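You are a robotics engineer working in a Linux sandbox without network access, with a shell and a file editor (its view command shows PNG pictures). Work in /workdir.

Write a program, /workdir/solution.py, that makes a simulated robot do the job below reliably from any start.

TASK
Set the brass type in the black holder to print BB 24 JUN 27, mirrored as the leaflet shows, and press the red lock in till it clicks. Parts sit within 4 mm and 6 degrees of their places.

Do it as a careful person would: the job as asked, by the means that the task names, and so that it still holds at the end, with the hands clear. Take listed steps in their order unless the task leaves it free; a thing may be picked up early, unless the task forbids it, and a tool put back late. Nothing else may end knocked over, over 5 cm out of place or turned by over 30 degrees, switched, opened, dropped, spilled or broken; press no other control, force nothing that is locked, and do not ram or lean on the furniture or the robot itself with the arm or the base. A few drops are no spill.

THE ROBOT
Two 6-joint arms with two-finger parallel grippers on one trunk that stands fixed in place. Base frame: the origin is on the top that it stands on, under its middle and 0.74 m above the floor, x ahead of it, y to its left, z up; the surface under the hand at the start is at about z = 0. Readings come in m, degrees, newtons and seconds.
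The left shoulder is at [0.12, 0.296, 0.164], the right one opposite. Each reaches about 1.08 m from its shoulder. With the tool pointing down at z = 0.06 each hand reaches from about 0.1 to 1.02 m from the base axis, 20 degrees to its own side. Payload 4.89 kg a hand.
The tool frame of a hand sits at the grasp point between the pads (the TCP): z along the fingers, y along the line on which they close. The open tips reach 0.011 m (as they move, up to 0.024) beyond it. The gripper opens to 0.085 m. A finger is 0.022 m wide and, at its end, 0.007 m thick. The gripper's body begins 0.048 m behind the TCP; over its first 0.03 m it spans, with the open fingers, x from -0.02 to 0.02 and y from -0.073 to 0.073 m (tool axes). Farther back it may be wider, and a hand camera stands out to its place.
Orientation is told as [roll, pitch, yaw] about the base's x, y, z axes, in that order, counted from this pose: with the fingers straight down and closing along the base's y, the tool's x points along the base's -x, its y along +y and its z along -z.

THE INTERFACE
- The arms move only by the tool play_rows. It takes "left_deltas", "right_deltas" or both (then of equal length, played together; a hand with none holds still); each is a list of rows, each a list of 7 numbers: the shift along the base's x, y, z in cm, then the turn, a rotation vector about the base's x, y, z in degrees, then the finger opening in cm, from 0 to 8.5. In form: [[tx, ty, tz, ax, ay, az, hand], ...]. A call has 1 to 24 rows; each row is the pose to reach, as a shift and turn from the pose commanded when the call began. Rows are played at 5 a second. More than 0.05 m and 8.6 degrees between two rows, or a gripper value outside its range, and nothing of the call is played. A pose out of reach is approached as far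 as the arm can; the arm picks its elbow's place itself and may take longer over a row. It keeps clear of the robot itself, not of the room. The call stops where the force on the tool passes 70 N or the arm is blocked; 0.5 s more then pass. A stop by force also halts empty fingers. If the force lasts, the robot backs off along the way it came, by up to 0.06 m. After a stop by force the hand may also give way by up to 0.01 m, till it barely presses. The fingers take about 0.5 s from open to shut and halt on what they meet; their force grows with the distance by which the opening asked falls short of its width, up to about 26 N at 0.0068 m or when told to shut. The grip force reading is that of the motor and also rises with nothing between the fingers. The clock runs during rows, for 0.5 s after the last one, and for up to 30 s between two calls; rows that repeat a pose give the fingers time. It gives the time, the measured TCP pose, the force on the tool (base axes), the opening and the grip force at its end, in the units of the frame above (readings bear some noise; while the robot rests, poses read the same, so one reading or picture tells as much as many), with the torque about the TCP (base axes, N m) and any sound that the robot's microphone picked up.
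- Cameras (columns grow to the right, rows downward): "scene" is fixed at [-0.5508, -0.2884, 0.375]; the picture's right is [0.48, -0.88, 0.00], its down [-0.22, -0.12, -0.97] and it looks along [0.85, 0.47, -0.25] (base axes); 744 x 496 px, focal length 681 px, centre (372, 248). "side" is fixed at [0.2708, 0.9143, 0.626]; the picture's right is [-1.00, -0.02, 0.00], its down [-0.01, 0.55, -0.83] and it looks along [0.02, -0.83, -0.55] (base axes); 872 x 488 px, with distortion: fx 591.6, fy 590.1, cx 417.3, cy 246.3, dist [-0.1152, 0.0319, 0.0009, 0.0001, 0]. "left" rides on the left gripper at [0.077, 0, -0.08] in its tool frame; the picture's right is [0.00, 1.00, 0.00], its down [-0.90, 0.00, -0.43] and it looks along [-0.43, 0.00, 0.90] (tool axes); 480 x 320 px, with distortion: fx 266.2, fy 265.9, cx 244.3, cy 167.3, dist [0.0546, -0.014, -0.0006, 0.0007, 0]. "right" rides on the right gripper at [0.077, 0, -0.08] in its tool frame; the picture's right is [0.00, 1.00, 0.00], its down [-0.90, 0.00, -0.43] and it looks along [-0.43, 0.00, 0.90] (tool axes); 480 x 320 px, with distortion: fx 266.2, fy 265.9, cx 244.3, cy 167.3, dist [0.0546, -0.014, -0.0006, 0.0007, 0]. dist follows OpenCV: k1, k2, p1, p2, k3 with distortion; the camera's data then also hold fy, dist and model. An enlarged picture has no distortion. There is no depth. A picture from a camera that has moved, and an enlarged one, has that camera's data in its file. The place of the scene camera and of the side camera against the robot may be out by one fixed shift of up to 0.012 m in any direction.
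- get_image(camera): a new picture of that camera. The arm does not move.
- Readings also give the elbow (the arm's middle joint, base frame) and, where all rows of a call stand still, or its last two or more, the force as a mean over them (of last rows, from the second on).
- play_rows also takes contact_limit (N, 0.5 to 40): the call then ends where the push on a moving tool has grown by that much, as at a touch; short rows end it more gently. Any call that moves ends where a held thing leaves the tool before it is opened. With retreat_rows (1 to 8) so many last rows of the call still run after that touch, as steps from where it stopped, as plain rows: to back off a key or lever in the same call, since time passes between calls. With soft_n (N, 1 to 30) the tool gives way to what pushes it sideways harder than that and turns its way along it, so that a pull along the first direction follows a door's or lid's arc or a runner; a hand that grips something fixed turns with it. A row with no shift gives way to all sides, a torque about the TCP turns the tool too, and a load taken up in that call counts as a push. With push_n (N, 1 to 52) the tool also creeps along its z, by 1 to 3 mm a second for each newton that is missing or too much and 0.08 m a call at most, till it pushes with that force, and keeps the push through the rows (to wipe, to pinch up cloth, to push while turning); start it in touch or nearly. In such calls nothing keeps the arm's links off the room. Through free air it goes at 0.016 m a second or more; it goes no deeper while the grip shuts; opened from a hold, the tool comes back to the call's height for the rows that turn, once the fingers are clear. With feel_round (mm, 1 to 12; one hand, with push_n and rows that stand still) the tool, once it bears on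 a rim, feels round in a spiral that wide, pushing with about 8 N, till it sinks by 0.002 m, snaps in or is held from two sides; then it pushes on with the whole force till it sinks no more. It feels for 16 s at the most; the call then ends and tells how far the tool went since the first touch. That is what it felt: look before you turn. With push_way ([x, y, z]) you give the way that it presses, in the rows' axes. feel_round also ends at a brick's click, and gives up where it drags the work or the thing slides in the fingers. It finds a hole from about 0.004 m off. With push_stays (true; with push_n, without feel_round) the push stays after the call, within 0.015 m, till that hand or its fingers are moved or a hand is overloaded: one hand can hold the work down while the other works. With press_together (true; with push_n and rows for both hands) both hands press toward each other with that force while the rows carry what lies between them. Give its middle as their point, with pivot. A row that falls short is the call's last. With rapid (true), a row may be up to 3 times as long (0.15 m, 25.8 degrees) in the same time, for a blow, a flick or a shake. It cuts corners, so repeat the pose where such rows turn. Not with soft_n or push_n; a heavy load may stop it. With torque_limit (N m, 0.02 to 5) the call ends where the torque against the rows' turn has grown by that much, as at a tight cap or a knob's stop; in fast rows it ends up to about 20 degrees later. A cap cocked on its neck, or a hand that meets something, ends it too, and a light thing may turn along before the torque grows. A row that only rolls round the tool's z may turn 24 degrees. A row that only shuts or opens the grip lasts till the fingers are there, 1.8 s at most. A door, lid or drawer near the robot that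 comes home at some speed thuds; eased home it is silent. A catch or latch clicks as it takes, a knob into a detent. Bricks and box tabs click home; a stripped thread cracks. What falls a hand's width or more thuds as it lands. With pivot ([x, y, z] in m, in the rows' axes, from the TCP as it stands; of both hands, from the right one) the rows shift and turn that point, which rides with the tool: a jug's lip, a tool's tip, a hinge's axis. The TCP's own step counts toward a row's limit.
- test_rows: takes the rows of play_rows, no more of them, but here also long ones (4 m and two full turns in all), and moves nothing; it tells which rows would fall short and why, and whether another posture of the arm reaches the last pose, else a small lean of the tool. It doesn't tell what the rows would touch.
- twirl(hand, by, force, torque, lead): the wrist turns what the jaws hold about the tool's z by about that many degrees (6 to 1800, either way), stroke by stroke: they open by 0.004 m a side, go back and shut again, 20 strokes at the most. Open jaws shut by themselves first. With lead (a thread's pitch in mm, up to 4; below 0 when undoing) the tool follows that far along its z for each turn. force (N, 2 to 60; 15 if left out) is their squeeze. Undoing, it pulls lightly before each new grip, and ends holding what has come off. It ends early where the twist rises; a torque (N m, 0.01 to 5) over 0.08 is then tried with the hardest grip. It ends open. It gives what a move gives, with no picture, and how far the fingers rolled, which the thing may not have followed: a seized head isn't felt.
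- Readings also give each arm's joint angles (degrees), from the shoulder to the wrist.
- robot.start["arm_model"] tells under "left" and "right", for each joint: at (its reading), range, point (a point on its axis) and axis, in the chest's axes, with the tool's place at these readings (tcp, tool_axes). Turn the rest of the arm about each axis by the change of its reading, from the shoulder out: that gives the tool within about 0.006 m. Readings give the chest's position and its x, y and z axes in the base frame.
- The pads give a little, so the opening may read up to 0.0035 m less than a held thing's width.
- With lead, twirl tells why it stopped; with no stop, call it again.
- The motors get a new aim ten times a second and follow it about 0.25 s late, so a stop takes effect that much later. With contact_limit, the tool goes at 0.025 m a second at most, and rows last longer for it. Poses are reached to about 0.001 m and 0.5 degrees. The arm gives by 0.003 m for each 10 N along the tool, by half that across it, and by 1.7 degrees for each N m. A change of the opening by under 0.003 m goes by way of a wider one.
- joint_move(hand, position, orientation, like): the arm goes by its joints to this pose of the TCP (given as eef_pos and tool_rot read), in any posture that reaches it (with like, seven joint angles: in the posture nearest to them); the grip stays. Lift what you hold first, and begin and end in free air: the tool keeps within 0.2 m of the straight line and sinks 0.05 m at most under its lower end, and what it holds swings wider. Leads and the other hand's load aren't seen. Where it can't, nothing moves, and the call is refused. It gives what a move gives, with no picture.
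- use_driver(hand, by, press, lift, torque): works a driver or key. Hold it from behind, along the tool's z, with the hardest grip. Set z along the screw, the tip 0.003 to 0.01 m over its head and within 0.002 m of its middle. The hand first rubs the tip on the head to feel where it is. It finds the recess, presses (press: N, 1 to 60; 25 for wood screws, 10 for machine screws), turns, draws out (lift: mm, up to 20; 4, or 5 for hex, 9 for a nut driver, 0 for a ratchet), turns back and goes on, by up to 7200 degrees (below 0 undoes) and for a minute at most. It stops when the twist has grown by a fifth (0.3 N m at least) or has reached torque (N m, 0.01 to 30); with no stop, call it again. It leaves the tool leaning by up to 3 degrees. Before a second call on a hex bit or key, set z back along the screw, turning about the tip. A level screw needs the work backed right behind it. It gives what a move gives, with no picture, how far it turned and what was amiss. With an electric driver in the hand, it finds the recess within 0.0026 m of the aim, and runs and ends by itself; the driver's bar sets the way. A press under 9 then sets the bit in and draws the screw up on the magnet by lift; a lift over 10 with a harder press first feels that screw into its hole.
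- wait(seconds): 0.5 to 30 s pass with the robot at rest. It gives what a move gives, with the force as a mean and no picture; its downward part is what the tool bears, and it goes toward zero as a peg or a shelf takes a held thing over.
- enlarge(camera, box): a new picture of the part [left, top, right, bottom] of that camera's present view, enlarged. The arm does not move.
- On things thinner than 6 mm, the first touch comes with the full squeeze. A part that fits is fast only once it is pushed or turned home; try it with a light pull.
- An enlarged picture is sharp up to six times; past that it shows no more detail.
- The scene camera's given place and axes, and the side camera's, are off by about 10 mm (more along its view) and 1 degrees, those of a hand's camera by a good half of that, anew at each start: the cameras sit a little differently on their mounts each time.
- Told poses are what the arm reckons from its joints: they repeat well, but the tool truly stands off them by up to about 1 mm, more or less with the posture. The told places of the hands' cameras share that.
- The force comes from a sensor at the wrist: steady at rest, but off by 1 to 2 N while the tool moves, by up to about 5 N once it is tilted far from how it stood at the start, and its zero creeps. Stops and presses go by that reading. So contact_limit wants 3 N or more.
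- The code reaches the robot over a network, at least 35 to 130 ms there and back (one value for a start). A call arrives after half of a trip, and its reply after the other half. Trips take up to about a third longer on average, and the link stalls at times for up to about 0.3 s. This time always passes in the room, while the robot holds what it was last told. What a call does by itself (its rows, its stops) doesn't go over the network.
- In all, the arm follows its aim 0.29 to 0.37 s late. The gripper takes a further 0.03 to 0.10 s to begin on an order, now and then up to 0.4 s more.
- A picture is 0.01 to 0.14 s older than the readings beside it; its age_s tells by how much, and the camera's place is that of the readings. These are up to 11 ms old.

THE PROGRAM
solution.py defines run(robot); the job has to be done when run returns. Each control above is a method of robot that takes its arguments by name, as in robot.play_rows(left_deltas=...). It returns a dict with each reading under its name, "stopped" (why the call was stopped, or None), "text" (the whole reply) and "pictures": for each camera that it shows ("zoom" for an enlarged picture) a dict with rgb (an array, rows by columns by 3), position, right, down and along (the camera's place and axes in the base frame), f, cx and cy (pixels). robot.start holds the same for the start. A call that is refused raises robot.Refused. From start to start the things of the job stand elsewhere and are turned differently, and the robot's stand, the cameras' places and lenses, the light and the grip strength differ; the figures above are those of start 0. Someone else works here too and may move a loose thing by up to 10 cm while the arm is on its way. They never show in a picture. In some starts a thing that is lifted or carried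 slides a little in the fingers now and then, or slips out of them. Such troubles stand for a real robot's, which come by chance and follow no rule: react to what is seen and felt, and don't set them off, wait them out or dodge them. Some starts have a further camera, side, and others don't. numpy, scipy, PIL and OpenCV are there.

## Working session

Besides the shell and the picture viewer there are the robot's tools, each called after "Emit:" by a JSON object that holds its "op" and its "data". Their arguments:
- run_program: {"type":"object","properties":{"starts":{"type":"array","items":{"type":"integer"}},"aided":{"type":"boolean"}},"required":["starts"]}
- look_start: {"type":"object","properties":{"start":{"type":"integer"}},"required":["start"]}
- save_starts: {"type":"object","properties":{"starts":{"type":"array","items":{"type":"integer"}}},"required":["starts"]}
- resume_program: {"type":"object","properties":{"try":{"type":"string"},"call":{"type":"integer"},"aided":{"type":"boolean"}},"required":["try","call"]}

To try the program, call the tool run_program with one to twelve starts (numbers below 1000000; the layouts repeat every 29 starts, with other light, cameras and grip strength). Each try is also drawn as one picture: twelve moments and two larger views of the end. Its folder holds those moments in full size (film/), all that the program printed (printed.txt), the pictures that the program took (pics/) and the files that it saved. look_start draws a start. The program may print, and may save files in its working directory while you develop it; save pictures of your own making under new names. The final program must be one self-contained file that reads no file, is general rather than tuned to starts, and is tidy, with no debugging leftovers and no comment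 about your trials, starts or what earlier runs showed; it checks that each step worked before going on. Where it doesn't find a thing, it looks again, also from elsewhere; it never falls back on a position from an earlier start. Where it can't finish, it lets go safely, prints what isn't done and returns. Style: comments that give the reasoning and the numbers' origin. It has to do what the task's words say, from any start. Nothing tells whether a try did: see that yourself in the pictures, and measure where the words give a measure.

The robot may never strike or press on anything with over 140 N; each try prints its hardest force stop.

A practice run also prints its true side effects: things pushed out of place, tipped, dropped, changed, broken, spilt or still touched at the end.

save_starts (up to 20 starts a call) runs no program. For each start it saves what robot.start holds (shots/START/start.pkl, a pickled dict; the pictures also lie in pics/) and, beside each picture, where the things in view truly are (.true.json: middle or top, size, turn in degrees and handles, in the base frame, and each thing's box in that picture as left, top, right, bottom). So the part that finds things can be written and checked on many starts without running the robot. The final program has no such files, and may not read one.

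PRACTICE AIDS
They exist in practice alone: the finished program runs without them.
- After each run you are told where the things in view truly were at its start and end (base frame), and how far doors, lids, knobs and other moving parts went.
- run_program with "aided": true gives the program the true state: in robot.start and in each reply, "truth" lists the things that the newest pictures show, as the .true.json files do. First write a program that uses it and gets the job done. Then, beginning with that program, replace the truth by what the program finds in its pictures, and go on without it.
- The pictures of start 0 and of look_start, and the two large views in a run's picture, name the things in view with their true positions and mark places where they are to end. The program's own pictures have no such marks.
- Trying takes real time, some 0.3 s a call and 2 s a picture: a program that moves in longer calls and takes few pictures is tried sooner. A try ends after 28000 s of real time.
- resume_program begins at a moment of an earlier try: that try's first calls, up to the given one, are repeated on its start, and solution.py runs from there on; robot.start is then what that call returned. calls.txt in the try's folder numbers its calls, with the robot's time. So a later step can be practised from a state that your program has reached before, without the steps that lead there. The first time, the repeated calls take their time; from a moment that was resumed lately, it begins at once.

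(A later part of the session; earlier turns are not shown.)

View /tmp/a.png

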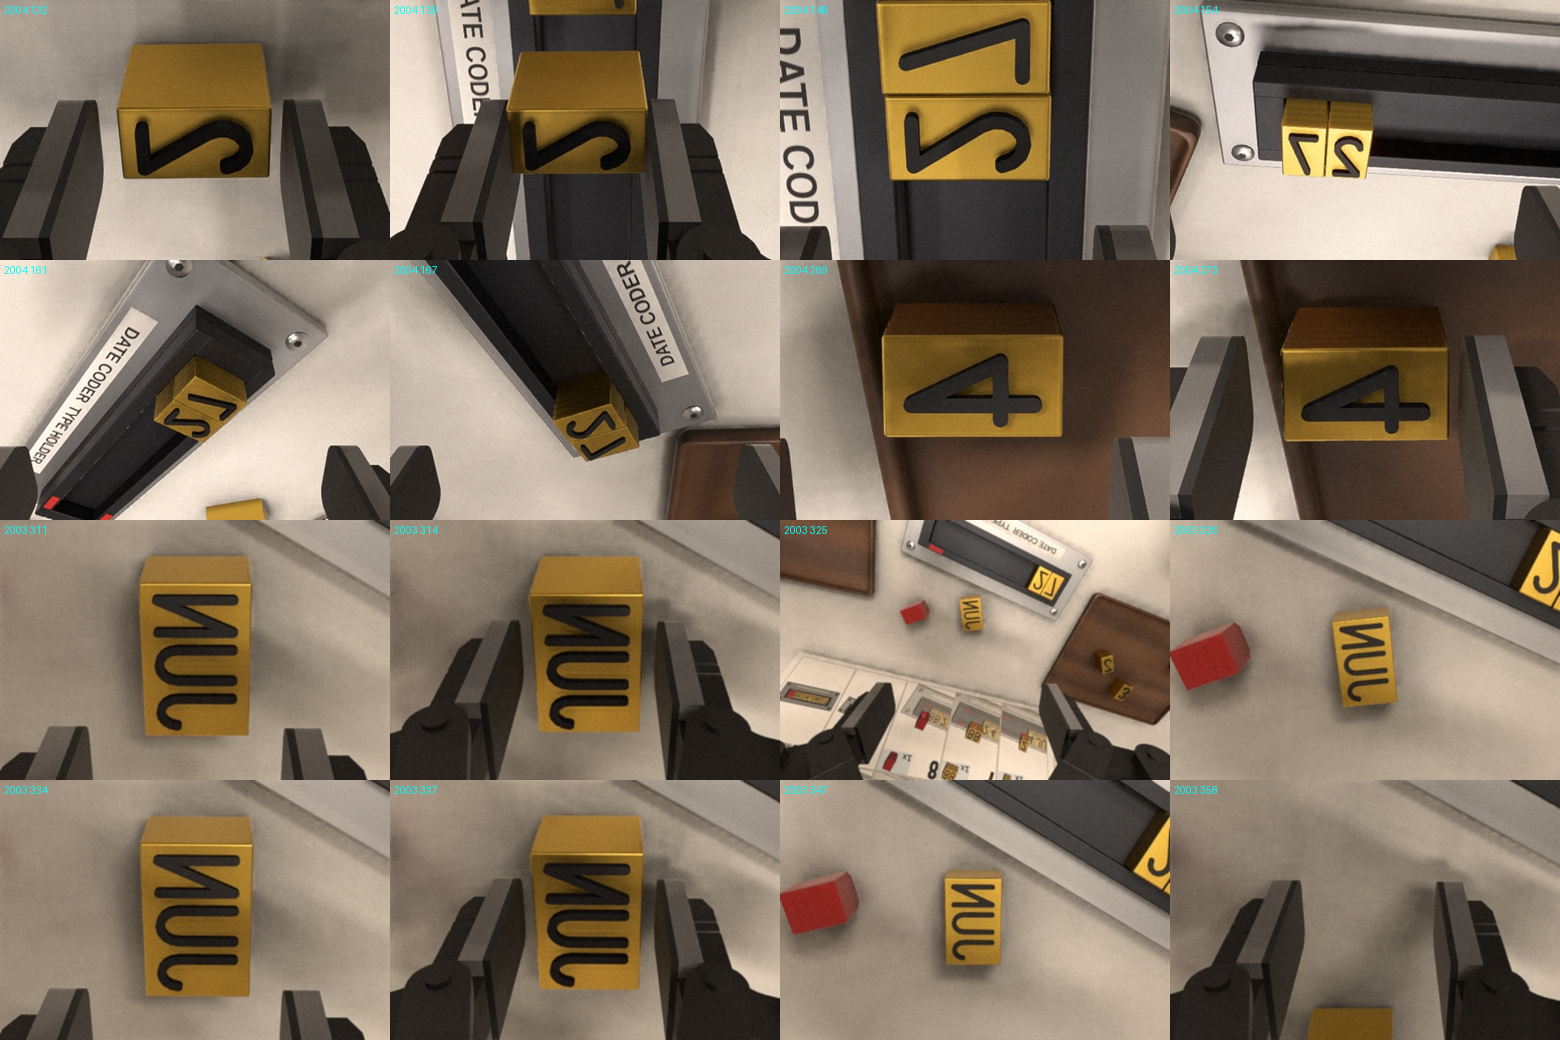

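```bash
cd /workdir; wc -l src/*; cat src/6_job.py
```

```text
  206 src/1_head.py
  298 src/2_view.py
  374 src/3_find.py
  177 src/4_arm.py
  212 src/5_bench.py
  610 src/6_job.py
 1877 total


# ---------------------------------------------------------------------------------------
# Getting about and looking
# ---------------------------------------------------------------------------------------

# Poses to search the table from, as x, y to the arm's own side, pitch in degrees. The first
# three take in that arm's half; the others see past the fingers, the leaflet and the mast.
OUTLOOKS = [(0.32, 0.16, 30), (0.38, 0.27, 0), (0.34, 0.02, 5),
            (0.40, 0.36, 32), (0.28, 0.02, 32), (0.52, 0.42, 0), (0.52, 0.22, 10), (0.42, 0.10, 20)]


class Explorer:
    """The two arms as carriers of cameras. One is at work while the other is parked."""

    def __init__(self, robot):
        self.arms = [Arm(robot, "right"), Arm(robot, "left")]
        self.bench = Bench()

    def try_to_go(self, goal):
        way = self.bench.route(self.arm, goal)
        if way is not None:
            self.arm.move(*way)
        return way is not None

    def go(self, goal):
        if not self.try_to_go(goal):
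            raise Trouble(f"there is no clear way for the {self.arm.name} hand")

    def use(self, arm):
        if arm is not self.arm:
            self.go(self.arm.parking)
            self.arm = arm
            if arm.holder is not None:
                self.bench.holder = arm.holder

    def arms_for(self, point):
        """Both arms, the one on the point's side first; near the middle, the one at work."""
        return sorted(self.arms, key=lambda arm: -arm.side * point[1] - 0.2 * (arm is self.arm))

    def prepare(self):
        """Calibrate each hand's camera and let it search its half of the table."""
        for arm in self.arms:
            arm.move(above(arm.aim, HIGH))
        self.arms[1].move(self.arms[1].parking)
        for arm in self.arms:
            self.use(arm)
            self.find_fixtures()
            for x, y, pitch in OUTLOOKS[:3]:
                if self.try_to_go(tool_at((x, y * arm.side, HIGH), 0, pitch * DEG)):
                    self.scan()

    def find_fixtures(self):
        """Find the holder and the leaflet, and calibrate this hand's camera on the holder."""
        arm, bench = self.arm, self.bench
        for x, y, twist in [(0.30, 0, 0), (0.30, 0.1, 20), (0.24, -0.1, -20),
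                            (0.38, -0.1, 40), (0.36, 0.2, -40)]:
            overviews = []
            for pitch in (-15, 12):
                outlook = tool_at((x, y * arm.side, HIGH + 0.02), 0, pitch * DEG)
                arm.move(above(arm.aim, HIGH), outlook)
                overviews.append(arm.look())
            holder = find_holder(overviews[-1])
            leaflet = find_leaflet(overviews) if bench.leaflet is None else bench.leaflet
            if holder is None or leaflet is None:
                continue
            bench.holder, bench.leaflet = holder, leaflet
            if self.calibrate_camera(twist * DEG):
                # With the camera's true place the same pictures tell the leaflet's better.
                better = find_leaflet(overviews)
                bench.leaflet = leaflet if better is None else better
                dbg("leaflet", fmt(bench.leaflet @ pose_of((0, 0.1015, 0))))  # DEV
                return
        raise Lost("the holder or the leaflet was not found")

    def facing_holder(self, yaw, distance, aside=0.0):
        """A pose with the holder 10 degrees above the picture's middle, clear of the fingers."""
        tool = tool_at((0, 0, 0), yaw)
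        eye = tool @ self.arm.camera.mount @ pose_of(turn=(10 * DEG, 0, 0))
        return pose_of(self.bench.holder[:3, 3] - apply(eye, (aside, 0, distance))) @ tool

    def calibrate_camera(self, twist):
        """Turns tell a camera's shift, distances its tilt, and steps aside its roll."""
        arm, bench = self.arm, self.bench
        plate = apply(bench.holder, outline(PLATE + [[-0.02], [0.02]], PLATE_TOP))
        views, sightings = [], []
        for yaw, *stand in [(0, 0.34, -0.08), (0, 0.34, 0.08), (0, 0.22),
                            (80, 0.32), (80, 0.43), (-80, 0.43), (-80, 0.32)]:
            if self.try_to_go(self.facing_holder(yaw * DEG + twist, *stand)):
                view = arm.look(plate)
                sighting = find_holder(view, bench.holder)
                if sighting is not None:
                    views.append(view)
                    sightings.append(sighting)
        dbg("calibration views", len(views))  # DEV
        if len(views) < 4:
            return False
        error, holder, worst = calibrate(views, sightings)
        dbg("calibrated", arm.name, round(worst / MM, 2), fmt(holder), fmt(nudged(np.eye(4), error)))  # DEV
        if worst > 3 * MM:   # twice what the arm's and the views' scatter explain
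            return False
        arm.camera.error, arm.holder, bench.holder = error, holder, holder
        return True

    def scan(self):
        """Note the bare table and the parts in a wide view. Gives the unread patches."""
        bench, view = self.bench, self.arm.look()
        bench.bare |= view.flatten(bare_table(view) & (1 - bench.hidden(view, [])), *MAP)
        return self.read_unknown(view)

    def look_out(self, spot):
        """Before the hand goes down at a spot: someone may have moved a part close to it."""
        bench, known = self.bench, list(self.bench.loose)
        self.read_unknown(self.arm.look(spot + corners([0.12, 0.12, 0])))
        for part in bench.loose:
            if not any(same_place(part.pose, other.pose) for other in known):
                raise Trouble(f"{part.kind} has been moved to where the hand was going")
        bench.loose = known

    def read_unknown(self, view):
        """Read each patch of brass or red that is not yet known.

        Gives the patches that stay unread, each as whether it is red and its place.
        """
        bench, unread = self.bench, []
        for red in (False, True):
            mask = tint(view, LOCK if red else SLUGS[0])

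            def unknown():
                return mask & (1 - widened(view, bench.explained(view, bench.parts), 3 * MM))

            while patches := blobs(view, unknown()):
                points, blob = patches[0]
                x, y, _ = points.mean(axis=0)
                # What lies farther off or is larger than this is none of the job's parts.
                if -0.1 < x < 0.75 and abs(y) < 0.6 and np.ptp(points, axis=0).max() < 0.2:
                    self.read(np.vstack(points[:, None] + corners([0.06, 0.06, 0])), red)
                    rests = blobs(view, unknown() & blob)
                    unread += [(red, rest.mean(axis=0)) for rest, _ in rests]
                mask &= 1 - blob
        dbg("  unread", [(red, (spot[:2] / MM).round().tolist()) for red, spot in unread])  # DEV
        return unread

    def read(self, points, red):
        """Note the upright parts in a picture enlarged round these points."""
        bench, view = self.bench, self.arm.look(points)
        if red:
            hidden = bench.explained(view, [part for part in bench.parts if part.kind != LOCK])
            found = find_lock(view, points.mean(axis=0), hidden, bench)
        else:
            found = find_slugs(view, bench.hidden(view, bench.placed), bench)
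        for part in found:
            bench.note(part)
            dbg("  found", part.kind, fmt(part.pose))  # DEV

    def look_round(self, spot):
        """Pictures of a spot from directions at least 38 degrees apart."""
        around, views = spot + corners([0.09, 0.09, 0.05]), []
        # The spot lies between the open fingers, 7 cm beyond their tips. With the camera
        # leaning down it is seen at 45 degrees; near the robot only other leans are in reach.
        stances = [(azimuth, -15, 0) for azimuth in range(-150, 180, 60)]
        stances += product(range(-135, 180, 45), [35], [0, 90, -90, 180])
        for arm in self.arms_for(spot):
            self.use(arm)
            arm.set_grip(WIDE)
            for azimuth, lean, spin in stances:
                tool = (level(*spot, arm.heading(pose_of(spot)) + azimuth * DEG)
                        @ tool_at((0, 0, 0), 0, lean * DEG) @ level(0, 0, 0, spin * DEG)
                        @ pose_of((0.02, 0, -0.08)))
                sight = (tool @ arm.camera.mount)[:3, 3] - spot
                sight /= np.linalg.norm(sight)
                new = all(view.sight(spot) @ sight < np.cos(38 * DEG) for view in views)
                if new and self.try_to_go(tool):
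                    views.append(arm.look(around))
            if len(views) >= 3:
                break
        return views

    def examine(self, spot, red):
        """Look at an unread patch from all round, and note it if it is a missing part."""
        bench, views = self.bench, self.look_round(spot)
        if not red:
            for view in views:
                for part in find_slugs(view, bench.hidden(view, bench.parts), bench):
                    bench.note(part)
        hidden = [bench.explained(view, bench.parts) for view in views]
        REC.note("examine", spot, red, len(views), snapshot(bench))  # DEV
        fits = [find_fallen(views, hidden, kind, spot, bench)
                for kind in bench.missing if (kind == LOCK) == red]
        if any(fits):
            bench.note(min(filter(None, fits), key=lambda result: result[0])[1])
            dbg("  fallen", bench.loose[-1].kind, fmt(bench.loose[-1].pose), bench.loose[-1].pose[:3, 2].round(2))  # DEV

    def check_lean(self, part):
        """In one view, a part that leans on the pocket's rim may pass for upright."""
        bench, spot = self.bench, part.pose[:3, 3]
        views = self.look_round(spot)
        others = [other for other in bench.parts if other is not part]
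        found = find_fallen(views, [bench.explained(view, others) for view in views],
                            part.kind, spot, bench)
        if found:
            part.pose = found[1].pose
        dbg("  lean", part.kind, fmt(part.pose), part.pose[:3, 2].round(2))  # DEV

    def outlooks(self):
        """Take a camera to one place after another: first near where it is, then everywhere."""
        self.arm.set_grip(WIDE)
        here = self.arm.aim[:2, 3]
        for height in (0.22, HIGH):
            yield self.try_to_go(tool_at((*here, height), self.arm.coordinates(self.arm.aim)[3]))
        for places, arm in product((OUTLOOKS[:3], OUTLOOKS[3:]), self.arms_for(here)):
            self.use(arm)
            arm.set_grip(WIDE)
            for x, y, pitch in places:
                yield self.try_to_go(tool_at((x, y * arm.side, HIGH), 0, pitch * DEG))

    def search(self):
        """Find all the missing parts. What was moved or fell may also be in the way."""
        bench, examined = self.bench, []
        dbg("search", bench.missing)  # DEV
        for _ in filter(None, self.outlooks()):
            for red, spot in self.scan():
                wanted = any((kind == LOCK) == red for kind in bench.missing)
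                # A second try is made, since the place may have been judged badly from afar.
                if wanted and sum(np.linalg.norm(spot - other) < 0.03 for other in examined) < 2:
                    examined.append(spot)
                    self.examine(spot, red)
            if not bench.missing:
                return
        raise Lost(f"{' and '.join(bench.missing)} could not be found")

    def see(self, kind, guess, spread=None, reach=8 * MM):
        """A part's pose, from a new picture of where it should be; or None."""
        view = self.arm.look(apply(guess, corners(SIZE[kind] + 2 * reach)))
        spread = lying(guess) if spread is None else spread
        return refind(view, kind, guess, spread, reach, self.bench)


# ---------------------------------------------------------------------------------------
# The job
# ---------------------------------------------------------------------------------------

# The pocket is 4.6 mm longer than the row. Gaps of 0.3 mm leave the lock 2.8 mm to go in.
GAP = 0.3 * MM
PLACES = [sum(SIZE[kind][0] + GAP for kind in ROW[:index + 1]) - SIZE[ROW[index]][0] / 2 - POCKET[0]
          for index in range(len(ROW))]
PLACES[-1] = POCKET[0] - 0.8 * MM - SIZE[LOCK][0] / 2   # its catch holds it near the end wall

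# How far a thing may be from where it is expected: three shifts and three turns.
# The holder seems to move only by the millimetre that the arm stands off its told pose.
FIXED = [MM, MM, 0.3 * MM, 0.06 * DEG, 0.06 * DEG, 0.17 * DEG]
# Between the pads a part can only slide, and turn about the line on which they close.
HELD = [5 * MM, MM, 5 * MM, 0.5 * DEG, 8 * DEG, 0.5 * DEG]
# One view tells height badly, so a set part is taken to be on the floor. If it stood
# on the rim, it would then seem over 5 mm out of place.
SEATED = [4 * MM, 4 * MM, 0.3 * MM, 0.3 * DEG, 0.3 * DEG, 5 * DEG]


class Typesetter(Explorer):
    def __init__(self, robot):
        super().__init__(robot)
        self.blocked = []      # tool poses at which a grip has failed
        self.missed = []       # poses at which a part was looked for in vain
        self.taken_at = None   # the tool pose at which the held part was taken
        self.locked = False

    # ----- Taking a part and putting it down -----

    def options(self, arm, part):
        """The grips for which there is room, each with its tool pose; the best first."""
        for family in (grips, pinches):
            ranked = []
            for grip in family(part):
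                tool = part.pose @ grip.tool
                room = min(self.bench.room(arm, [above(tool), tool], grip.opening, part),
                           self.bench.room(arm, [tool], grip.narrowest, part))
                turn = abs(arm.coordinates(tool)[3] - arm.heading(tool))
                failures = sum(all(np.less(between(tool, other), (0.01, 10 * DEG)))
                               for other in self.blocked)
                # Saving a regrip counts most, then room, an easy grip and a small turn.
                cost = (5 * grip.regrips + 6 * failures - 150 * min(room, 6 * MM)
                        + grip.awkwardness + 0.1 * turn)
                if room > MM and failures < 3:
                    ranked.append((cost, grip, tool))
            yield from (option[1:] for option in sorted(ranked, key=lambda option: option[0]))

    def approach(self, part):
        """Bring a hand above the part, opened for the best grip in reach. Gives that, or None."""
        for arm in self.arms_for(part.pose[:3, 3]):
            self.use(arm)
            for grip, tool in self.options(arm, part):
                before, arm.grip = arm.grip, grip.opening   # the fingers go there on the way
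                way = self.bench.route(arm, above(tool), then=[tool])
                if way is not None:
                    dbg("pick", part.kind, arm.name, grip.regrips, round(grip.awkwardness, 2), round(grip.width, 4), len(way))  # DEV
                    arm.move(*way)
                    return grip
                arm.grip = before
        return None

    def confirm(self, part):
        """Look at a loose part again, and forget it if it is gone. Someone may move it."""
        pose = self.see(part.kind, part.pose)
        if pose is not None:
            part.pose = pose
        elif not any(between(part.pose, other)[0] < 4 * MM for other in self.missed):
            # If the search finds it at this very place, the view was at fault.
            self.missed.append(part.pose)
            self.bench.loose.remove(part)
            raise Trouble(f"{part.kind} is no longer where it was seen")

    def pick(self, part, grip):
        """From above the part, take it and lift it."""
        arm = self.arm
        self.confirm(part)
        self.look_out(part.pose[:3, 3])
        arm.move(above(part.pose @ grip.tool))
        arm.feel(part.pose @ grip.tool, 4 * MM)
        self.confirm(part)
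        tool = part.pose @ grip.tool
        shift, turn = between(tool, arm.pose)
        dbg("  beside", fmt(inverse(tool) @ arm.pose), "z", (apply(part.pose, corners(SIZE[part.kind]))[:, 2].min() / MM).round(1))  # DEV
        self.bench.loose.remove(part)   # if the grip fails, the part has to be found anew
        if shift > 5 * MM or turn > 8 * DEG:
            self.blocked.append(tool)
            raise Trouble(f"the fingers did not come down beside {part.kind}")
        if shift > MM:
            arm.feel(tool, MM)
        arm.set_grip(0.0)
        if not grip.narrowest < arm.opening < grip.width + PAD_GIVE:
            self.blocked.append(tool)
            raise Trouble(f"the fingers closed on {arm.opening / MM:.0f} mm, not on {part.kind}")
        # The pads square the part and centre it between them.
        offset = (inverse(arm.pose) @ tool)[:3, 3] * [1, 0, 1]
        arm.load, self.taken_at = Part(part.kind, pose_of(offset) @ inverse(grip.tool)), arm.aim
        arm.move(above(arm.aim))

    def release(self):
        """Open just clear of the part and rise."""
        arm = self.arm
        arm.load = None
        arm.set_grip(arm.opening + 8 * MM)
        arm.move(raised(arm.aim, 0.02), above(arm.aim))

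    def put_down(self, tool):
        """Lower the held part to this tool pose till it stands, and let go."""
        self.arm.move(above(tool))
        if self.arm.feel(raised(tool, 8 * MM), 4 * MM):
            self.arm.feel(raised(tool, -5 * MM), MM)
        dbg("  stands", fmt(inverse(tool) @ self.arm.pose), self.arm.force)  # DEV
        self.release()

    def set_aside(self):
        """Put the held part on the bare table, as upright as can be and fit for its next grip."""
        arm, bench, load = self.arm, self.bench, self.arm.load
        face = face_down(inverse(load.pose))
        height = np.abs(face[2, :3]) @ SIZE[load.kind] / 2
        for spot in bench.free_spots(arm.aim)[:80]:
            poses = [level(*spot[:2], height, yaw) @ face for yaw in np.arange(0, 360, 30) * DEG]
            poses.sort(key=lambda pose: abs(arm.coordinates(pose @ inverse(load.pose))[3]
                                            - arm.coordinates(arm.aim)[3]))
            for pose in poses:
                tool = pose @ inverse(load.pose)
                if bench.room(arm, [above(tool), tool], arm.opening + 8 * MM) < 2 * MM:
                    continue
                grip, again = next(self.options(arm, Part(load.kind, pose)), (None, None))
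                if grip is None or grip.regrips > rolls_needed(face):
                    continue
                # From 35 mm short of the spot, the held part hides none of it.
                short = above(above(tool) @ pose_of((-0.035, 0, 0)))
                way = bench.route(arm, short, [above(tool), tool, above(tool), above(again), again])
                if way is not None:
                    dbg("aside", fmt(pose), len(way))  # DEV
                    arm.move(*way)
                    self.look_out(spot)
                    self.put_down(tool)
                    bench.note(Part(load.kind, pose))
                    return
        self.put_down_as_held()

    def put_down_as_held(self):
        """For a part that is held by its edges. It tips onto a face, and has to be found anew."""
        arm = self.arm
        held = apply(arm.aim @ arm.load.pose, corners(SIZE[arm.load.kind]))
        for spot in self.bench.free_spots(arm.aim):
            tool = pose_of(spot - [*held.mean(axis=0)[:2], held[:, 2].min()]) @ arm.aim
            way = self.bench.route(arm, above(tool), then=[tool])
            if way is not None:
                dbg("as held", fmt(tool))  # DEV
                arm.move(*way)
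                return self.put_down(tool)
        raise Lost(f"there is no free place to put {arm.load.kind} down")

    # ----- Setting a part -----

    def seat(self, index, holder):
        return holder @ pose_of((PLACES[index], 0, FLOOR + SIZE[ROW[index]][2] / 2))

    def see_holder(self):
        """The holder's pose as it seems from here.

        A part that is seen from the same pose shares the arm's and the camera's own errors
        with it, so that they drop out.
        """
        bench = self.bench
        view = self.arm.look(apply(bench.holder, outline(PLATE, PLATE_TOP)))
        holder, agreement = fit(view, bench.holder, holder_edges, FIXED,
                                [2 * MM, 1.2 * MM, 0.8 * MM], bench.hidden(view, bench.parts))
        dbg("  holder", round(agreement, 2), fmt(inverse(bench.holder) @ holder))  # DEV
        return holder if agreement > 0.5 else bench.holder

    def see_load(self):
        """Measure how the part sits in the fingers; it may have slid."""
        arm, load = self.arm, self.arm.load
        pose = self.see(load.kind, arm.pose @ load.pose, HELD, 10 * MM)
        if pose is None:
            raise Trouble(f"{load.kind} is not seen in the fingers as it was taken")
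        load.pose = inverse(arm.pose) @ pose
        dbg("  held", fmt(load.pose @ DOWN))  # DEV

    def check_place(self, seat):
        """Look at the row's next seat, and count its part as set if it sits there."""
        bench, kind = self.bench, ROW[len(self.bench.placed)]
        pose = self.see(kind, seat, SEATED)
        if pose is None:
            return False
        dbg("  at", kind, fmt(inverse(seat) @ pose), REC.t)  # DEV
        bench.note(Part(kind, pose))
        shift, turn = between(seat, pose)
        # Well within the 4 mm and 6 degrees allowed. Across, the pocket leaves 0.75 mm of
        # play, so a part that seems to stand further aside leans on the rim.
        across = abs((inverse(seat) @ pose)[1, 3])
        if shift > 3.2 * MM or turn > 4.5 * DEG or across > 1.6 * MM:
            return False
        bench.placed.append(bench.loose.pop())
        return True

    def check_row(self):
        """Look over the row. From the first part that is out of place on, it counts as loose."""
        bench = self.bench
        self.arm.set_grip(WIDE)
        self.go(self.facing_holder(yaw_of(bench.holder) + np.pi / 2, 0.22))
        holder = self.see_holder()
        bench.loose, bench.placed = bench.parts, []
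        for index in range(len(ROW) if self.locked else len(ROW) - 1):
            if not self.check_place(self.seat(index, holder)):
                break

    def lower(self, seat, lead):
        """Lower the held part into the pocket. Says whether it reached the floor.

        The pocket is only 1.5 mm wider than a part. One that touches the rim is lifted
        and tried a little to each side, so that nothing is dragged.
        """
        arm, load = self.arm, self.arm.load
        # A slug goes in clear of the one before. The lock has to ride in on its wedge.
        lead, force = (0, 8) if load.kind == LOCK else (lead, 4)
        for across in np.array([0, -0.7, 0.7, -1.4, 1.4]) * MM:
            entry = seat @ pose_of((lead, across, 0)) @ inverse(load.pose)
            if across == 0:
                arm.move(above(entry))
            if not arm.feel(raised(entry, RIM - FLOOR + 3 * MM), 4 * MM):
                return False
            arm.feel(raised(entry, -2 * MM), 1.2 * MM, force)
            dbg("  down", fmt(inverse(seat) @ arm.pose @ load.pose), arm.force, bool(arm.reading["stopped"]))  # DEV
            if (arm.pose - entry)[2, 3] < 5 * MM:   # on the rim it would be 10 mm
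                return True
        return False

    def insert(self):
        """Set the held part into the next place of the row."""
        arm, bench, load, index = self.arm, self.bench, self.arm.load, len(self.bench.placed)
        arm.heard_click = False
        for lead in (2 * MM, 5 * MM):
            self.go(above(self.seat(index, bench.holder) @ inverse(load.pose)))
            self.see_load()
            seat = self.seat(index, self.see_holder())
            home = seat @ inverse(load.pose)
            if bench.room(arm, [above(home), home], arm.opening, *bench.placed[-1:]) < 0:
                raise Trouble(f"{load.kind} has slid too far in the fingers")
            if self.lower(seat, lead):
                break
        else:
            raise Trouble(f"{load.kind} does not go into the pocket")
        if load.kind != LOCK:   # slide it along the floor, up to the one before
            arm.feel(raised(home, (arm.aim - home)[2, 3]), 0.8 * MM, force=6)
            dbg("  slid", fmt(inverse(seat) @ arm.pose @ load.pose), arm.force, bool(arm.reading["stopped"]))  # DEV
        self.release()
        if load.kind == LOCK:
            self.press_lock(seat)
        elif not self.check_place(seat):
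            raise Trouble(f"{load.kind} does not sit in its place")

    def press_lock(self, seat):
        """Press on the lock with the shut fingertips, harder step by step, till it clicks."""
        arm = self.arm
        top = apply(seat, (0, 0, SIZE[LOCK][2] / 2 + tip_reach(0)))
        tool = tool_at(top, arm.coordinates(arm.aim)[3])
        if not arm.heard_click:
            arm.set_grip(0.0)
            arm.move(above(tool))
            arm.feel(raised(tool, 5 * MM), 3 * MM)
        for force in (12, 22, 32, 40):
            if not arm.heard_click:   # the arm gives by 0.3 mm a newton
                arm.feel(raised(tool, -3 * MM - 0.4 * MM * force), MM, force)
                dbg("  press", force, fmt(inverse(tool) @ arm.pose), arm.force, bool(arm.reading["stopped"]))  # DEV
        self.locked = arm.heard_click
        arm.move(above(tool))
        if not self.locked:
            raise Trouble("the lock did not click")

    # ----- The whole -----

    def come_clear(self):
        """After trouble: rise with an empty hand; what it still holds is put on the table."""
        arm = self.arm
        if not arm.load and arm.grip == 0:
            arm.set_grip(arm.opening + 8 * MM)
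        arm.move(above(arm.aim))
        if arm.load:
            self.set_aside()

    def strays(self):
        """The loose parts in the holder, from its plain end to its marks."""
        along = {part: self.bench.in_holder(part.pose[:3, 3]) for part in self.bench.loose}
        return sorted((part for part in along if along[part] is not None), key=along.get)

    def next_part(self):
        """The part to take next. The holder is cleared first, from its open end."""
        strays = self.strays()
        if not strays:
            kind = ROW[len(self.bench.placed)]
            return min((part for part in self.bench.loose if part.kind == kind),
                       key=lambda part: between(part.pose, self.arm.aim)[0])
        if strays[-1].pose[2, 2] > np.cos(3 * DEG):
            self.check_lean(strays[-1])
        return strays[-1]

    def advance(self):
        """Move one part: out of the way, into a better pose, or into its place."""
        bench, wanted = self.bench, self.next_part()
        # Where the wanted part is hemmed in, its neighbours go first. The spare slugs stay.
        near = {part: between(part.pose, wanted.pose)[0] for part in bench.loose}
        for part in sorted(near, key=near.get):
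            if near[part] < 0.07 and part.kind in ROW and (grip := self.approach(part)):
                self.pick(part, grip)
                if grip.regrips or part.kind != ROW[len(bench.placed)] or self.strays():
                    return self.set_aside()
                return self.insert()
        raise Lost(f"{wanted.kind} is out of reach")

    def set_row(self):
        """Take one step after another, each chosen from what is known by then."""
        bench, troubled, in_doubt = self.bench, False, False
        for _ in range(80):   # the row takes nine steps, and a fallen part up to seven more
            try:
                if troubled:
                    self.come_clear()
                    troubled = False
                if self.locked:
                    return self.check_row()
                if bench.missing:
                    in_doubt = bool(bench.placed)   # what fell may have struck the row
                    self.search()
                    in_doubt |= bool(self.strays())
                elif in_doubt:
                    self.check_row()
                    in_doubt = False
                else:
                    self.advance()
                    in_doubt = len(bench.placed) == len(ROW) - 1   # the lock will fix it for good
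            except Trouble as trouble:
                print(f"Trying again: {trouble}.")
                troubled = True
        raise Lost("too many steps have failed")

    def withdraw(self):
        """Put back what is still held, and take the hand away."""
        arm = self.arm
        if arm.load:
            self.go(above(self.taken_at))
            self.put_down(self.taken_at)
        self.come_clear()
        if arm.holder is not None:
            self.go(arm.parking)

    def report(self):
        unset = ROW[len(self.bench.placed):]
        if not unset:
            print("The holder prints BB 24 JUN 27 and the lock has clicked.")
        elif self.locked:
            print(f"Not done: the lock has clicked, but {unset[0]} is not seen in its place.")
        else:
            print(f"Not done: still to be set are {', '.join(unset)}.")


def run(robot):
    typesetter = Typesetter(robot)
    try:
        typesetter.prepare()
        typesetter.set_row()
    except Exception as reason:   # whatever went wrong, the hand still has to let go and leave
        dbg(_tb.format_exc())  # DEV
        print(f"Giving up: {reason}.")
    try:
        typesetter.withdraw()
    except (Lost, Trouble, robot.Refused) as reason:
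        print(f"The hand could not withdraw: {reason}.")
    typesetter.report()
```

```bash
cd /workdir; cat src/3_find.py
```

```text
# ---------------------------------------------------------------------------------------
# Finding the things
# ---------------------------------------------------------------------------------------

@dataclass(eq=False)
class Part:
    kind: str
    pose: np.ndarray


def sketch(half, step, patches):
    """A template of rectangles, each given as middle x, y, width, height in mm and value."""
    points = grid(half, step) / MM
    template = np.zeros(points.shape[:2], np.float32)
    for x, y, width, height, value in patches:
        template[np.all(np.abs(points - [x, y]) <= [width / 2, height / 2], axis=2)] = value
    return cv2.GaussianBlur(template, (0, 0), 0.8)


def best_match(view, image, frames, reach, step, templates, allowed):
    """Slide each template over each frame's plane, with its middle on allowed pixels.

    Gives the best normalised correlation, that template's name and its pose.
    """
    best = (0.0, None, None)
    span = np.full(2, round(reach / step))
    for frame in frames:
        gate = view.flatten(allowed, frame, span * step, step)
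        for name, template in templates.items():
            half = span + np.array(template.shape[::-1]) // 2
            patch = view.flatten(image, frame, half * step, step)
            scores = cv2.matchTemplate(patch, template, cv2.TM_CCOEFF_NORMED)
            _, score, _, at = cv2.minMaxLoc(scores * gate)
            if score > best[0]:
                shift = (at - span) * step
                best = (score, name, frame @ pose_of((*shift, 0)))
    return best


def find_holder(view, near=None):
    """The empty holder's pose as this view shows it, or None."""
    step, height = 2 * MM, (RIM + PLATE_TOP) / 2
    # The block's length seems to vary: its end walls show, and the camera may be 15 mm off.
    templates = {scale: sketch((0.116, 0.038), step, [(0, 0, *2 * BLOCK / MM * [scale, 1], -1)])
                 for scale in (0.94, 1, 1.05, 1.1)}
    if near is None:
        middle, reach = view.ground(view.camera.size * [0.5, 0.35], height), 0.3
        frames = [level(*middle, yaw) for yaw in np.arange(0, 180, 5) * DEG]
    else:
        frames, reach = [level(*near[:2, 3], height, yaw_of(near))], 0.04
    # In logarithms a brown tray is not taken for black. What is off the picture counts as grey.
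    light = np.log(view.light + 20)
    score, _, found = best_match(view, light - np.median(light), frames, reach, step, templates,
                                 1 - view.fingers())
    if score < 0.6:
        return None
    spread = [0.015, 0.015, 0.015, 0.02, 0.02, 0.05]
    guesses = [pose_of(view.sight(found[:3, 3]) * nearer) @ raised(found, -height)
               for nearer in np.array([-16, -8, 0, 8, 16]) * MM]
    block, _ = max((fit(view, guess, block_edges, spread, [6 * MM, 4 * MM, 2 * MM], view.fingers())
                    for guess in guesses), key=lambda result: result[1])
    # The block is the same both ways round; the wrong way, only 0.6 of the edges fit.
    fits = [fit(view, block @ level(0, 0, 0, turn), holder_edges, spread,
                [2 * MM, 1.5 * MM, MM], view.fingers()) for turn in (0, np.pi)]
    pose, agreement = max(fits, key=lambda result: result[1])
    whole = view.shows(apply(pose, outline([-BLOCK, BLOCK], RIM)))
    return pose if whole and agreement > (0.6 if near is None else 0.8) else None


def calibrate(views, sightings):
    """Find the camera's error on its mount: the one with which all sightings are of one holder.

    Gives that error, the holder's pose and how far the worst sighting lies from it.
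    """
    first = level(*sightings[0][:2, 3], 0, yaw_of(sightings[0]))
    # Twice the told errors of a mount; the holder lies flat on the table.
    spread = np.array([0.012] * 3 + [1.2 * DEG] * 3 + [0.02, 0.02, 0.5 * MM, 0.001, 0.001, 0.05])
    # The arm stands up to 1 mm off its told pose, and a view tells yaw better than tilt.
    scatter = np.array([0.5 * MM] * 3 + [0.4 * DEG, 0.4 * DEG, 0.1 * DEG])

    def misses(step):
        return np.array([step_of(inverse(nudged(first, step[6:])) @ nudged(view.told, step[:6])
                                 @ inverse(view.eye) @ pose)
                         for view, pose in zip(views, sightings)])

    best = least_squares(lambda units: np.r_[np.ravel(misses(units * spread) / scatter), units],
                         np.zeros(12), loss="soft_l1").x * spread
    holder = nudged(first, best[6:])
    worst = np.linalg.norm(misses(best)[:, :3], axis=1).max()
    return best[:6], level(*holder[:2, 3], 0, yaw_of(holder)), worst


def leaflet_print(step):
    """How dark the leaflet's numbers and drawings are, in mm from the sheet's middle."""
    patches = [(-35, 140, 330, 20, 0.4),                                      # the title
               (-160, 58, 68, 24, 1), (80, -74, 68, 24, 1), (160, -80, 72, 28, 1)]   # holders
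    for number in range(8):
        x, y = number % 5 * 80 - 160, 133 * (number < 5) - 150
        patches.append((x - 32, y + 132, 13, 22, 1))                          # the step's number
        if number:
            patches += [(x, y + 48, 78, 40, 0.6), (x, y + 72, 16, 26, 1.2),   # its drawing
                        (x + 25, y + 132, 15, 22, 1.2)]                       # its part
    return sketch((0.21, 0.15), step, patches)


def find_leaflet(views):
    """The leaflet's pose: the plane on which the views look most like its print. Or None."""
    step = 4 * MM

    def detail(image, size):
        return cv2.GaussianBlur(image, (0, 0), size / 6) - cv2.GaussianBlur(image, (0, 0), size)

    template = detail(leaflet_print(step), 4)
    # Brass, red and black are all dark in blue.
    images = [np.clip(detail(-np.log(view.colour[..., 2] + 20), 9), -0.5, 0.5)
              * (1 - cv2.dilate(view.fingers(), np.ones((15, 15)))) for view in views]

    def sheet(x, y, yaw, half_width):
        plane = level(x, y, 0, yaw) @ pose_of(turn=(LEAFLET_SLOPE, 0, 0)) @ pose_of((0, 0.15, 0))
        return sum(view.flatten(image, plane, (half_width, 0.15), step)
                   for view, image in zip(views, images))

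    def likeness(place, half_width=0.21, method=cv2.TM_CCOEFF_NORMED):
        return cv2.matchTemplate(sheet(*place, half_width), template, method)[0]

    # It faces the robot, to within 40 degrees; the sideways shift comes out of the matching.
    places = list(product(np.arange(0.3, 0.7, 0.008), [0], np.arange(-130, -49, 4) * DEG))
    scores = np.array([likeness(place, 0.65, cv2.TM_CCORR) for place in places])
    index, column = np.unravel_index(scores.argmax(), scores.shape)
    x, y, yaw = places[index]
    shift = (column - scores.shape[1] // 2) * step
    rough = np.array([x + shift * np.cos(yaw), y + shift * np.sin(yaw), yaw])
    simplex = np.vstack([rough, rough + np.diag([0.004, 0.004, 0.03])])
    best = minimize(lambda place: -likeness(place)[0], rough, method="Nelder-Mead",
                    options={"initial_simplex": simplex, "xatol": 0.0005})
    return level(*best.x[:2], 0, best.x[2]) if -best.fun > 0.45 else None


def tint(view, kind):
    """A mask of what has this part's colour. The brown trays lie between red and brass in hue."""
    red, green, blue = cv2.GaussianBlur(view.colour, (0, 0), 0.8).transpose(2, 0, 1)
    yellow, ruddy = green - blue, red - green
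    if kind == LOCK:   # its sides mirror the table, and pale to a fifth of their redness
        mask = (ruddy > 0.15 * red + 5) & (yellow < 0.28 * ruddy)
    else:
        mask = (yellow > 0.11 * green + 6) & (yellow > 1.3 * ruddy) & (red > 0.9 * green)
    return mask.astype(np.uint8)


def bare_table(view):
    """A mask of what is light and grey."""
    light, colour = view.light, view.colour
    grey = np.abs(colour[..., 0] - colour[..., 2]) < 0.15 * light
    return (grey & (light > 0.5 * np.percentile(light, 75))).astype(np.uint8)


def widened(view, mask, margin):
    """The mask grown by about this much on the table."""
    pixels = margin * view.f / view.eye[2, 3]
    return (cv2.distanceTransform(1 - mask, cv2.DIST_L2, 3) <= max(pixels, 1)).astype(np.uint8)


def blobs(view, mask, least=100 * MM ** 2):
    """The mask's patches, largest first: each as its outline on the table and its own mask.

    The least area is under a quarter of the smallest face of a part.
    """
    rings = cv2.findContours(widened(view, mask, MM), cv2.RETR_EXTERNAL, cv2.CHAIN_APPROX_SIMPLE)[0]
    found = []
    for ring in sorted(rings, key=cv2.contourArea, reverse=True):
        blob = paint(view.blank(), ring[:, 0])
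        points = view.ground(cv2.convexHull(ring)[:, 0], 0.02)
        if np.count_nonzero(blob & mask) * view.pixel_size(points).mean() ** 2 >= least:
            found.append((points, blob))
    return found


GLYPH_LEVEL = pose_of((0, 0, 13 * MM - RELIEF / 2))   # in a slug: halfway up its strokes


def match_glyph(view, kinds, poses, reach, allowed):
    """The slug that fits best when slid about from these poses: its score, kind and pose."""
    step = 0.6 * MM
    templates = {kind: -cv2.GaussianBlur(draw_glyphs(kind, step, MM), (0, 0), 1) for kind in kinds}
    image = cv2.GaussianBlur(view.light, (0, 0), 0.4 * step / view.pixel_size(poses[0][:3, 3]))
    image = np.log(image + 10)   # evens out the hand's shadow
    frames = [pose @ GLYPH_LEVEL for pose in poses]
    score, kind, frame = best_match(view, image, frames, reach, step, templates, allowed)
    return score, kind, kind and frame @ inverse(GLYPH_LEVEL)


def ribs(view, pose):
    """How much the lock's top repeats itself, as its four ribs do at 6 mm: 1 at the most."""
    step = 0.1 * MM
    top = view.flatten(np.log(view.colour[..., 0] + 10), pose @ pose_of((0, 0, SIZE[LOCK][2] / 2)),
                       (6 * MM, 12 * MM), step)
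    profile = ndimage.gaussian_laplace(np.median(top, axis=1), 2.5)   # brings out thin lines
    periods = profile[:-1].reshape(4, -1)[:, 8:-8]
    periods -= periods.mean(axis=1, keepdims=True)
    periods /= np.linalg.norm(periods, axis=1, keepdims=True) + 1e-9
    return (periods @ periods.T)[np.triu_indices(4, 1)].mean()


def fit_part(view, kind, guess, spread, hidden, bench):
    """Refine a part's pose. Gives it and the share of its edges in sight that agree."""
    def model(eye):
        edges = part_edges(kind, eye)
        in_sight = bench.in_sight(view, guess, edges[:, :3])
        return edges[in_sight] if in_sight.any() else edges

    return fit(view, guess, model, spread, [2 * MM, 1.4 * MM, 0.8 * MM, 0.6 * MM], hidden)


def lying(pose):
    """The spread of a part that lies still: it may shift, but turn only about the vertical."""
    return np.r_[[4 * MM] * 3, 0.3 * DEG + 5 * DEG * pose[2, :3] ** 2]


def fit_outlines(sightings, kind, starts, tilt, bench):
    """Fit a part's body to its patches of colour, from each of these poses.

    A sighting is a view, the patch in it and its hidden pixels. Body and patch are compared
    by how far they reach in 24 directions. Gives misses and poses, the best first.
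    """
    directions = np.array([(np.cos(a), np.sin(a)) for a in np.arange(0, 360, 15) * DEG]).T
    shape = np.vstack(body(kind))
    views, patches, hidden = zip(*sightings)
    eyes = [view.eye for view in views]
    scales = np.array([[view.pixel_size(starts[0][:3, 3])] for view in views])
    extents = [(np.argwhere(patch)[:, ::-1] @ directions).max(axis=0) for patch in patches]

    def pixels(pose):
        return np.array([view.project(apply(pose, shape), eye) for view, eye in zip(views, eyes)])

    def shown(pose):
        """For each view and direction, whether the corner that reaches farthest is in sight."""
        flags = []
        for view, mask, at in zip(views, hidden, pixels(pose).astype(np.float32)):
            clear = cv2.remap(1 - mask, at[None], None, cv2.INTER_NEAREST)[0] > 0
            flags.append((clear & bench.in_sight(view, pose, shape))[np.argmax(at @ directions, 0)])
        return np.array(flags)

    def misfit(start, strict, step):
        """The body may reach past the colour where it is hidden; the colour never past the body."""
        miss = ((pixels(nudged(start, step)) @ directions).max(axis=1) - extents) * scales
        return np.where(strict | (miss < 0), miss, 0.1 * miss).ravel()

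    fits = []
    for start in starts:
        up, step, strict = start[2, :3] ** 2, None, True
        spread = np.r_[0.02 * (1 - up) + (3 * MM + 0.05 * tilt) * up, tilt + 30 * DEG * up]
        for tolerance in (5 * MM, 1.5 * MM, 0.6 * MM):
            step = solve(partial(misfit, start, strict), spread, tolerance, step)
            strict = shown(nudged(start, step))
        miss = misfit(start, strict, step)
        fits.append((np.abs(np.minimum(miss, 2 * MM)).mean(), nudged(start, step)))
    return sorted(fits, key=lambda result: result[0])


def patch_at(view, kind, spot, hidden):
    """The mask of the patch of this part's colour that lies at the spot, or None."""
    mask = tint(view, kind) & (1 - hidden)
    mask = cv2.morphologyEx(mask, cv2.MORPH_OPEN, np.ones((3, 3), np.uint8))   # without glints
    near = [(np.linalg.norm((points.mean(axis=0) - spot)[:2]), blob & mask)
            for points, blob in blobs(view, mask)]
    distance, patch = min(near, key=lambda item: item[0], default=(np.inf, None))
    return patch if distance < 0.04 else None


def find_slugs(view, hidden, bench):
    """The upright slugs in an enlarged view."""
    found, mask = [], tint(view, SLUGS[0]) & (1 - hidden)
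    while patches := blobs(view, mask):
        points, explained = patches[0]
        middle, reach = points.mean(axis=0), min(np.ptp(points, axis=0).max() / 2 + 0.01, 0.06)
        height = bench.floor(middle) + SIZE[SLUGS[0]][2] / 2
        poses = [level(*middle[:2], height, yaw) for yaw in np.arange(0, 360, 6) * DEG]
        score, kind, pose = match_glyph(view, SLUGS, poses, reach,
                                        widened(view, explained, 4 * MM) & (1 - hidden))
        if score > 0.72:   # the right glyph scores about 0.9, the likest wrong one up to 0.7
            pose, agreement = fit_part(view, kind, pose, lying(pose), hidden, bench)
            cover = widened(view, view.silhouette(pose, SIZE[kind]), 2 * MM)
            if agreement > 0.45 and (cover & explained & mask).any():
                found.append(Part(kind, pose))
                explained = cover
        mask &= 1 - explained
    return found


def find_lock(view, spot, hidden, bench):
    """A list with the lock, if it stands upright at the spot."""
    patch = patch_at(view, LOCK, spot, hidden)
    if patch is None:
        return []
    height = bench.floor(spot) + SIZE[LOCK][2] / 2
    middle = view.ground(np.argwhere(patch).mean(axis=0)[::-1], height)
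    starts = [level(*middle, yaw) for yaw in np.arange(0, 180, 30) * DEG]
    miss, pose = fit_outlines([(view, patch, hidden)], LOCK, starts, 0.3 * DEG, bench)[0]
    pose, agreement = fit_part(view, LOCK, pose, lying(pose), hidden, bench)
    dbg("  lock", round(miss / MM, 2), round(agreement, 2))  # DEV
    upright = miss < 1.5 * MM and agreement > 0.5 and ribs(view, pose) > 0.5
    return [Part(LOCK, pose)] if upright else []


def face_up(views, kind, poses):
    """Of these poses, the one at which the glyph shows; else the one that hides it best."""
    scores = [max((match_glyph(view, [kind], [pose], 2 * MM, 1 - view.blank())[0]
                   for view in views if view.facing(pose) > LEGIBLE), default=0) for pose in poses]
    dbg("  evidence", np.round(scores[:8], 2).tolist(), round(max(scores), 2))  # DEV
    if max(scores) > 0.55:
        return poses[np.argmax(scores)]
    return min(poses, key=lambda pose: max(view.facing(pose) for view in views))


def find_fallen(views, hidden, kind, spot, bench):
    """A part that lies at the spot on any face, or leans, from views all round it.

    Gives by how much its outline misses and the part; or None.
    """
    sightings = [(view, patch, mask) for view, mask in zip(views, hidden)
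                 if (patch := patch_at(view, kind, spot, mask)) is not None]
    if len(sightings) < 2:
        return None
    starts = [level(*spot, yaw) @ face for face in FACES[:3] for yaw in np.arange(0, 180, 45) * DEG]
    fits = fit_outlines(sightings, kind, starts, 20 * DEG, bench)
    dbg("  fallen", kind, len(sightings), [round(float(miss) / MM, 2) for miss, _ in fits[:5]])  # DEV
    # But for the lock's wedge, the outline is the same after a half turn about any axis.
    middle = pose_of((0, 0, 0 if kind == LOCK else -RELIEF / 2))
    flips = [middle @ pose_of(turn=turn) @ inverse(middle) for turn in np.pi * np.eye(4, 3)]
    poses = [pose @ flip for miss, pose in fits if miss < fits[0][0] + 0.3 * MM for flip in flips]
    if kind == LOCK:
        fits = fit_outlines(sightings, kind, poses, 20 * DEG, bench)
        dbg("  fallen", kind, len(sightings), [round(float(miss) / MM, 2) for miss, _ in fits[:5]])  # DEV
    least, pose = fits[0]
    if least > 1.2 * MM:
        return None
    if kind != LOCK:
        pose = face_up(views, kind, poses)
    # What seems to lean by under 6 degrees lies flat.
    flat = level(*pose[:3, 3], resting_yaw(pose)) @ resting_face(pose)
    return least, Part(kind, flat if between(flat, pose)[1] < 6 * DEG else pose)


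def slide_onto_colour(view, kind, guess, reach):
    """The guess, shifted on its level to where it covers most of its colour; and that share."""
    span = int(reach / view.pixel_size(guess[:3, 3]))
    shape = paint(view.blank(), view.project(apply(guess, np.vstack(body(kind)))))
    # A face that mirrors the light shows white. That counts too, but is not enough by itself.
    colour = np.pad(np.maximum(tint(view, kind), 0.55 * (view.rgb[..., 0] >= 250)), span)
    covered = cv2.matchTemplate(np.float32(colour), np.float32(shape), cv2.TM_CCORR)
    # Where black strokes leave the place open, the least shift wins.
    shift = np.linalg.norm(grid((1, 1), 1 / span), axis=2)
    _, most, _, at = cv2.minMaxLoc(covered / max(shape.sum(), 1) - 0.06 * shift)
    middle = view.ground(view.project(guess[:3, 3]) + at - span, guess[2, 3])
    return pose_of(middle - guess[:3, 3]) @ guess, most


def refind(view, kind, guess, spread, reach, bench):
    """A part's pose near the guess, or None where the view doesn't show it there."""
    REC.note("refind", kind, guess, spread, reach, snapshot(bench))  # DEV
    if kind != LOCK and view.facing(guess) > LEGIBLE:
        poses = [guess @ level(0, 0, rise * spread[2], turn * spread[5])
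                 for rise, turn in [(0, 0), (0, -1), (0, 1), (-1.3, 0), (1.3, 0)]]
        score, found, pose = match_glyph(view, SLUGS, poses, reach, 1 - view.blank())
    else:
        (pose, score), found = slide_onto_colour(view, kind, guess, reach), kind
    if score < 0.6 or found != kind:
        dbg("  refind", kind, "score", round(score, 2), found)  # DEV
        return None
    pose, agreement = fit_part(view, kind, pose, spread, view.blank(), bench)
    dbg("  refind", kind, round(score, 2), round(agreement, 2), fmt(inverse(guess) @ pose))  # DEV
    return pose if agreement > 0.5 else None
```

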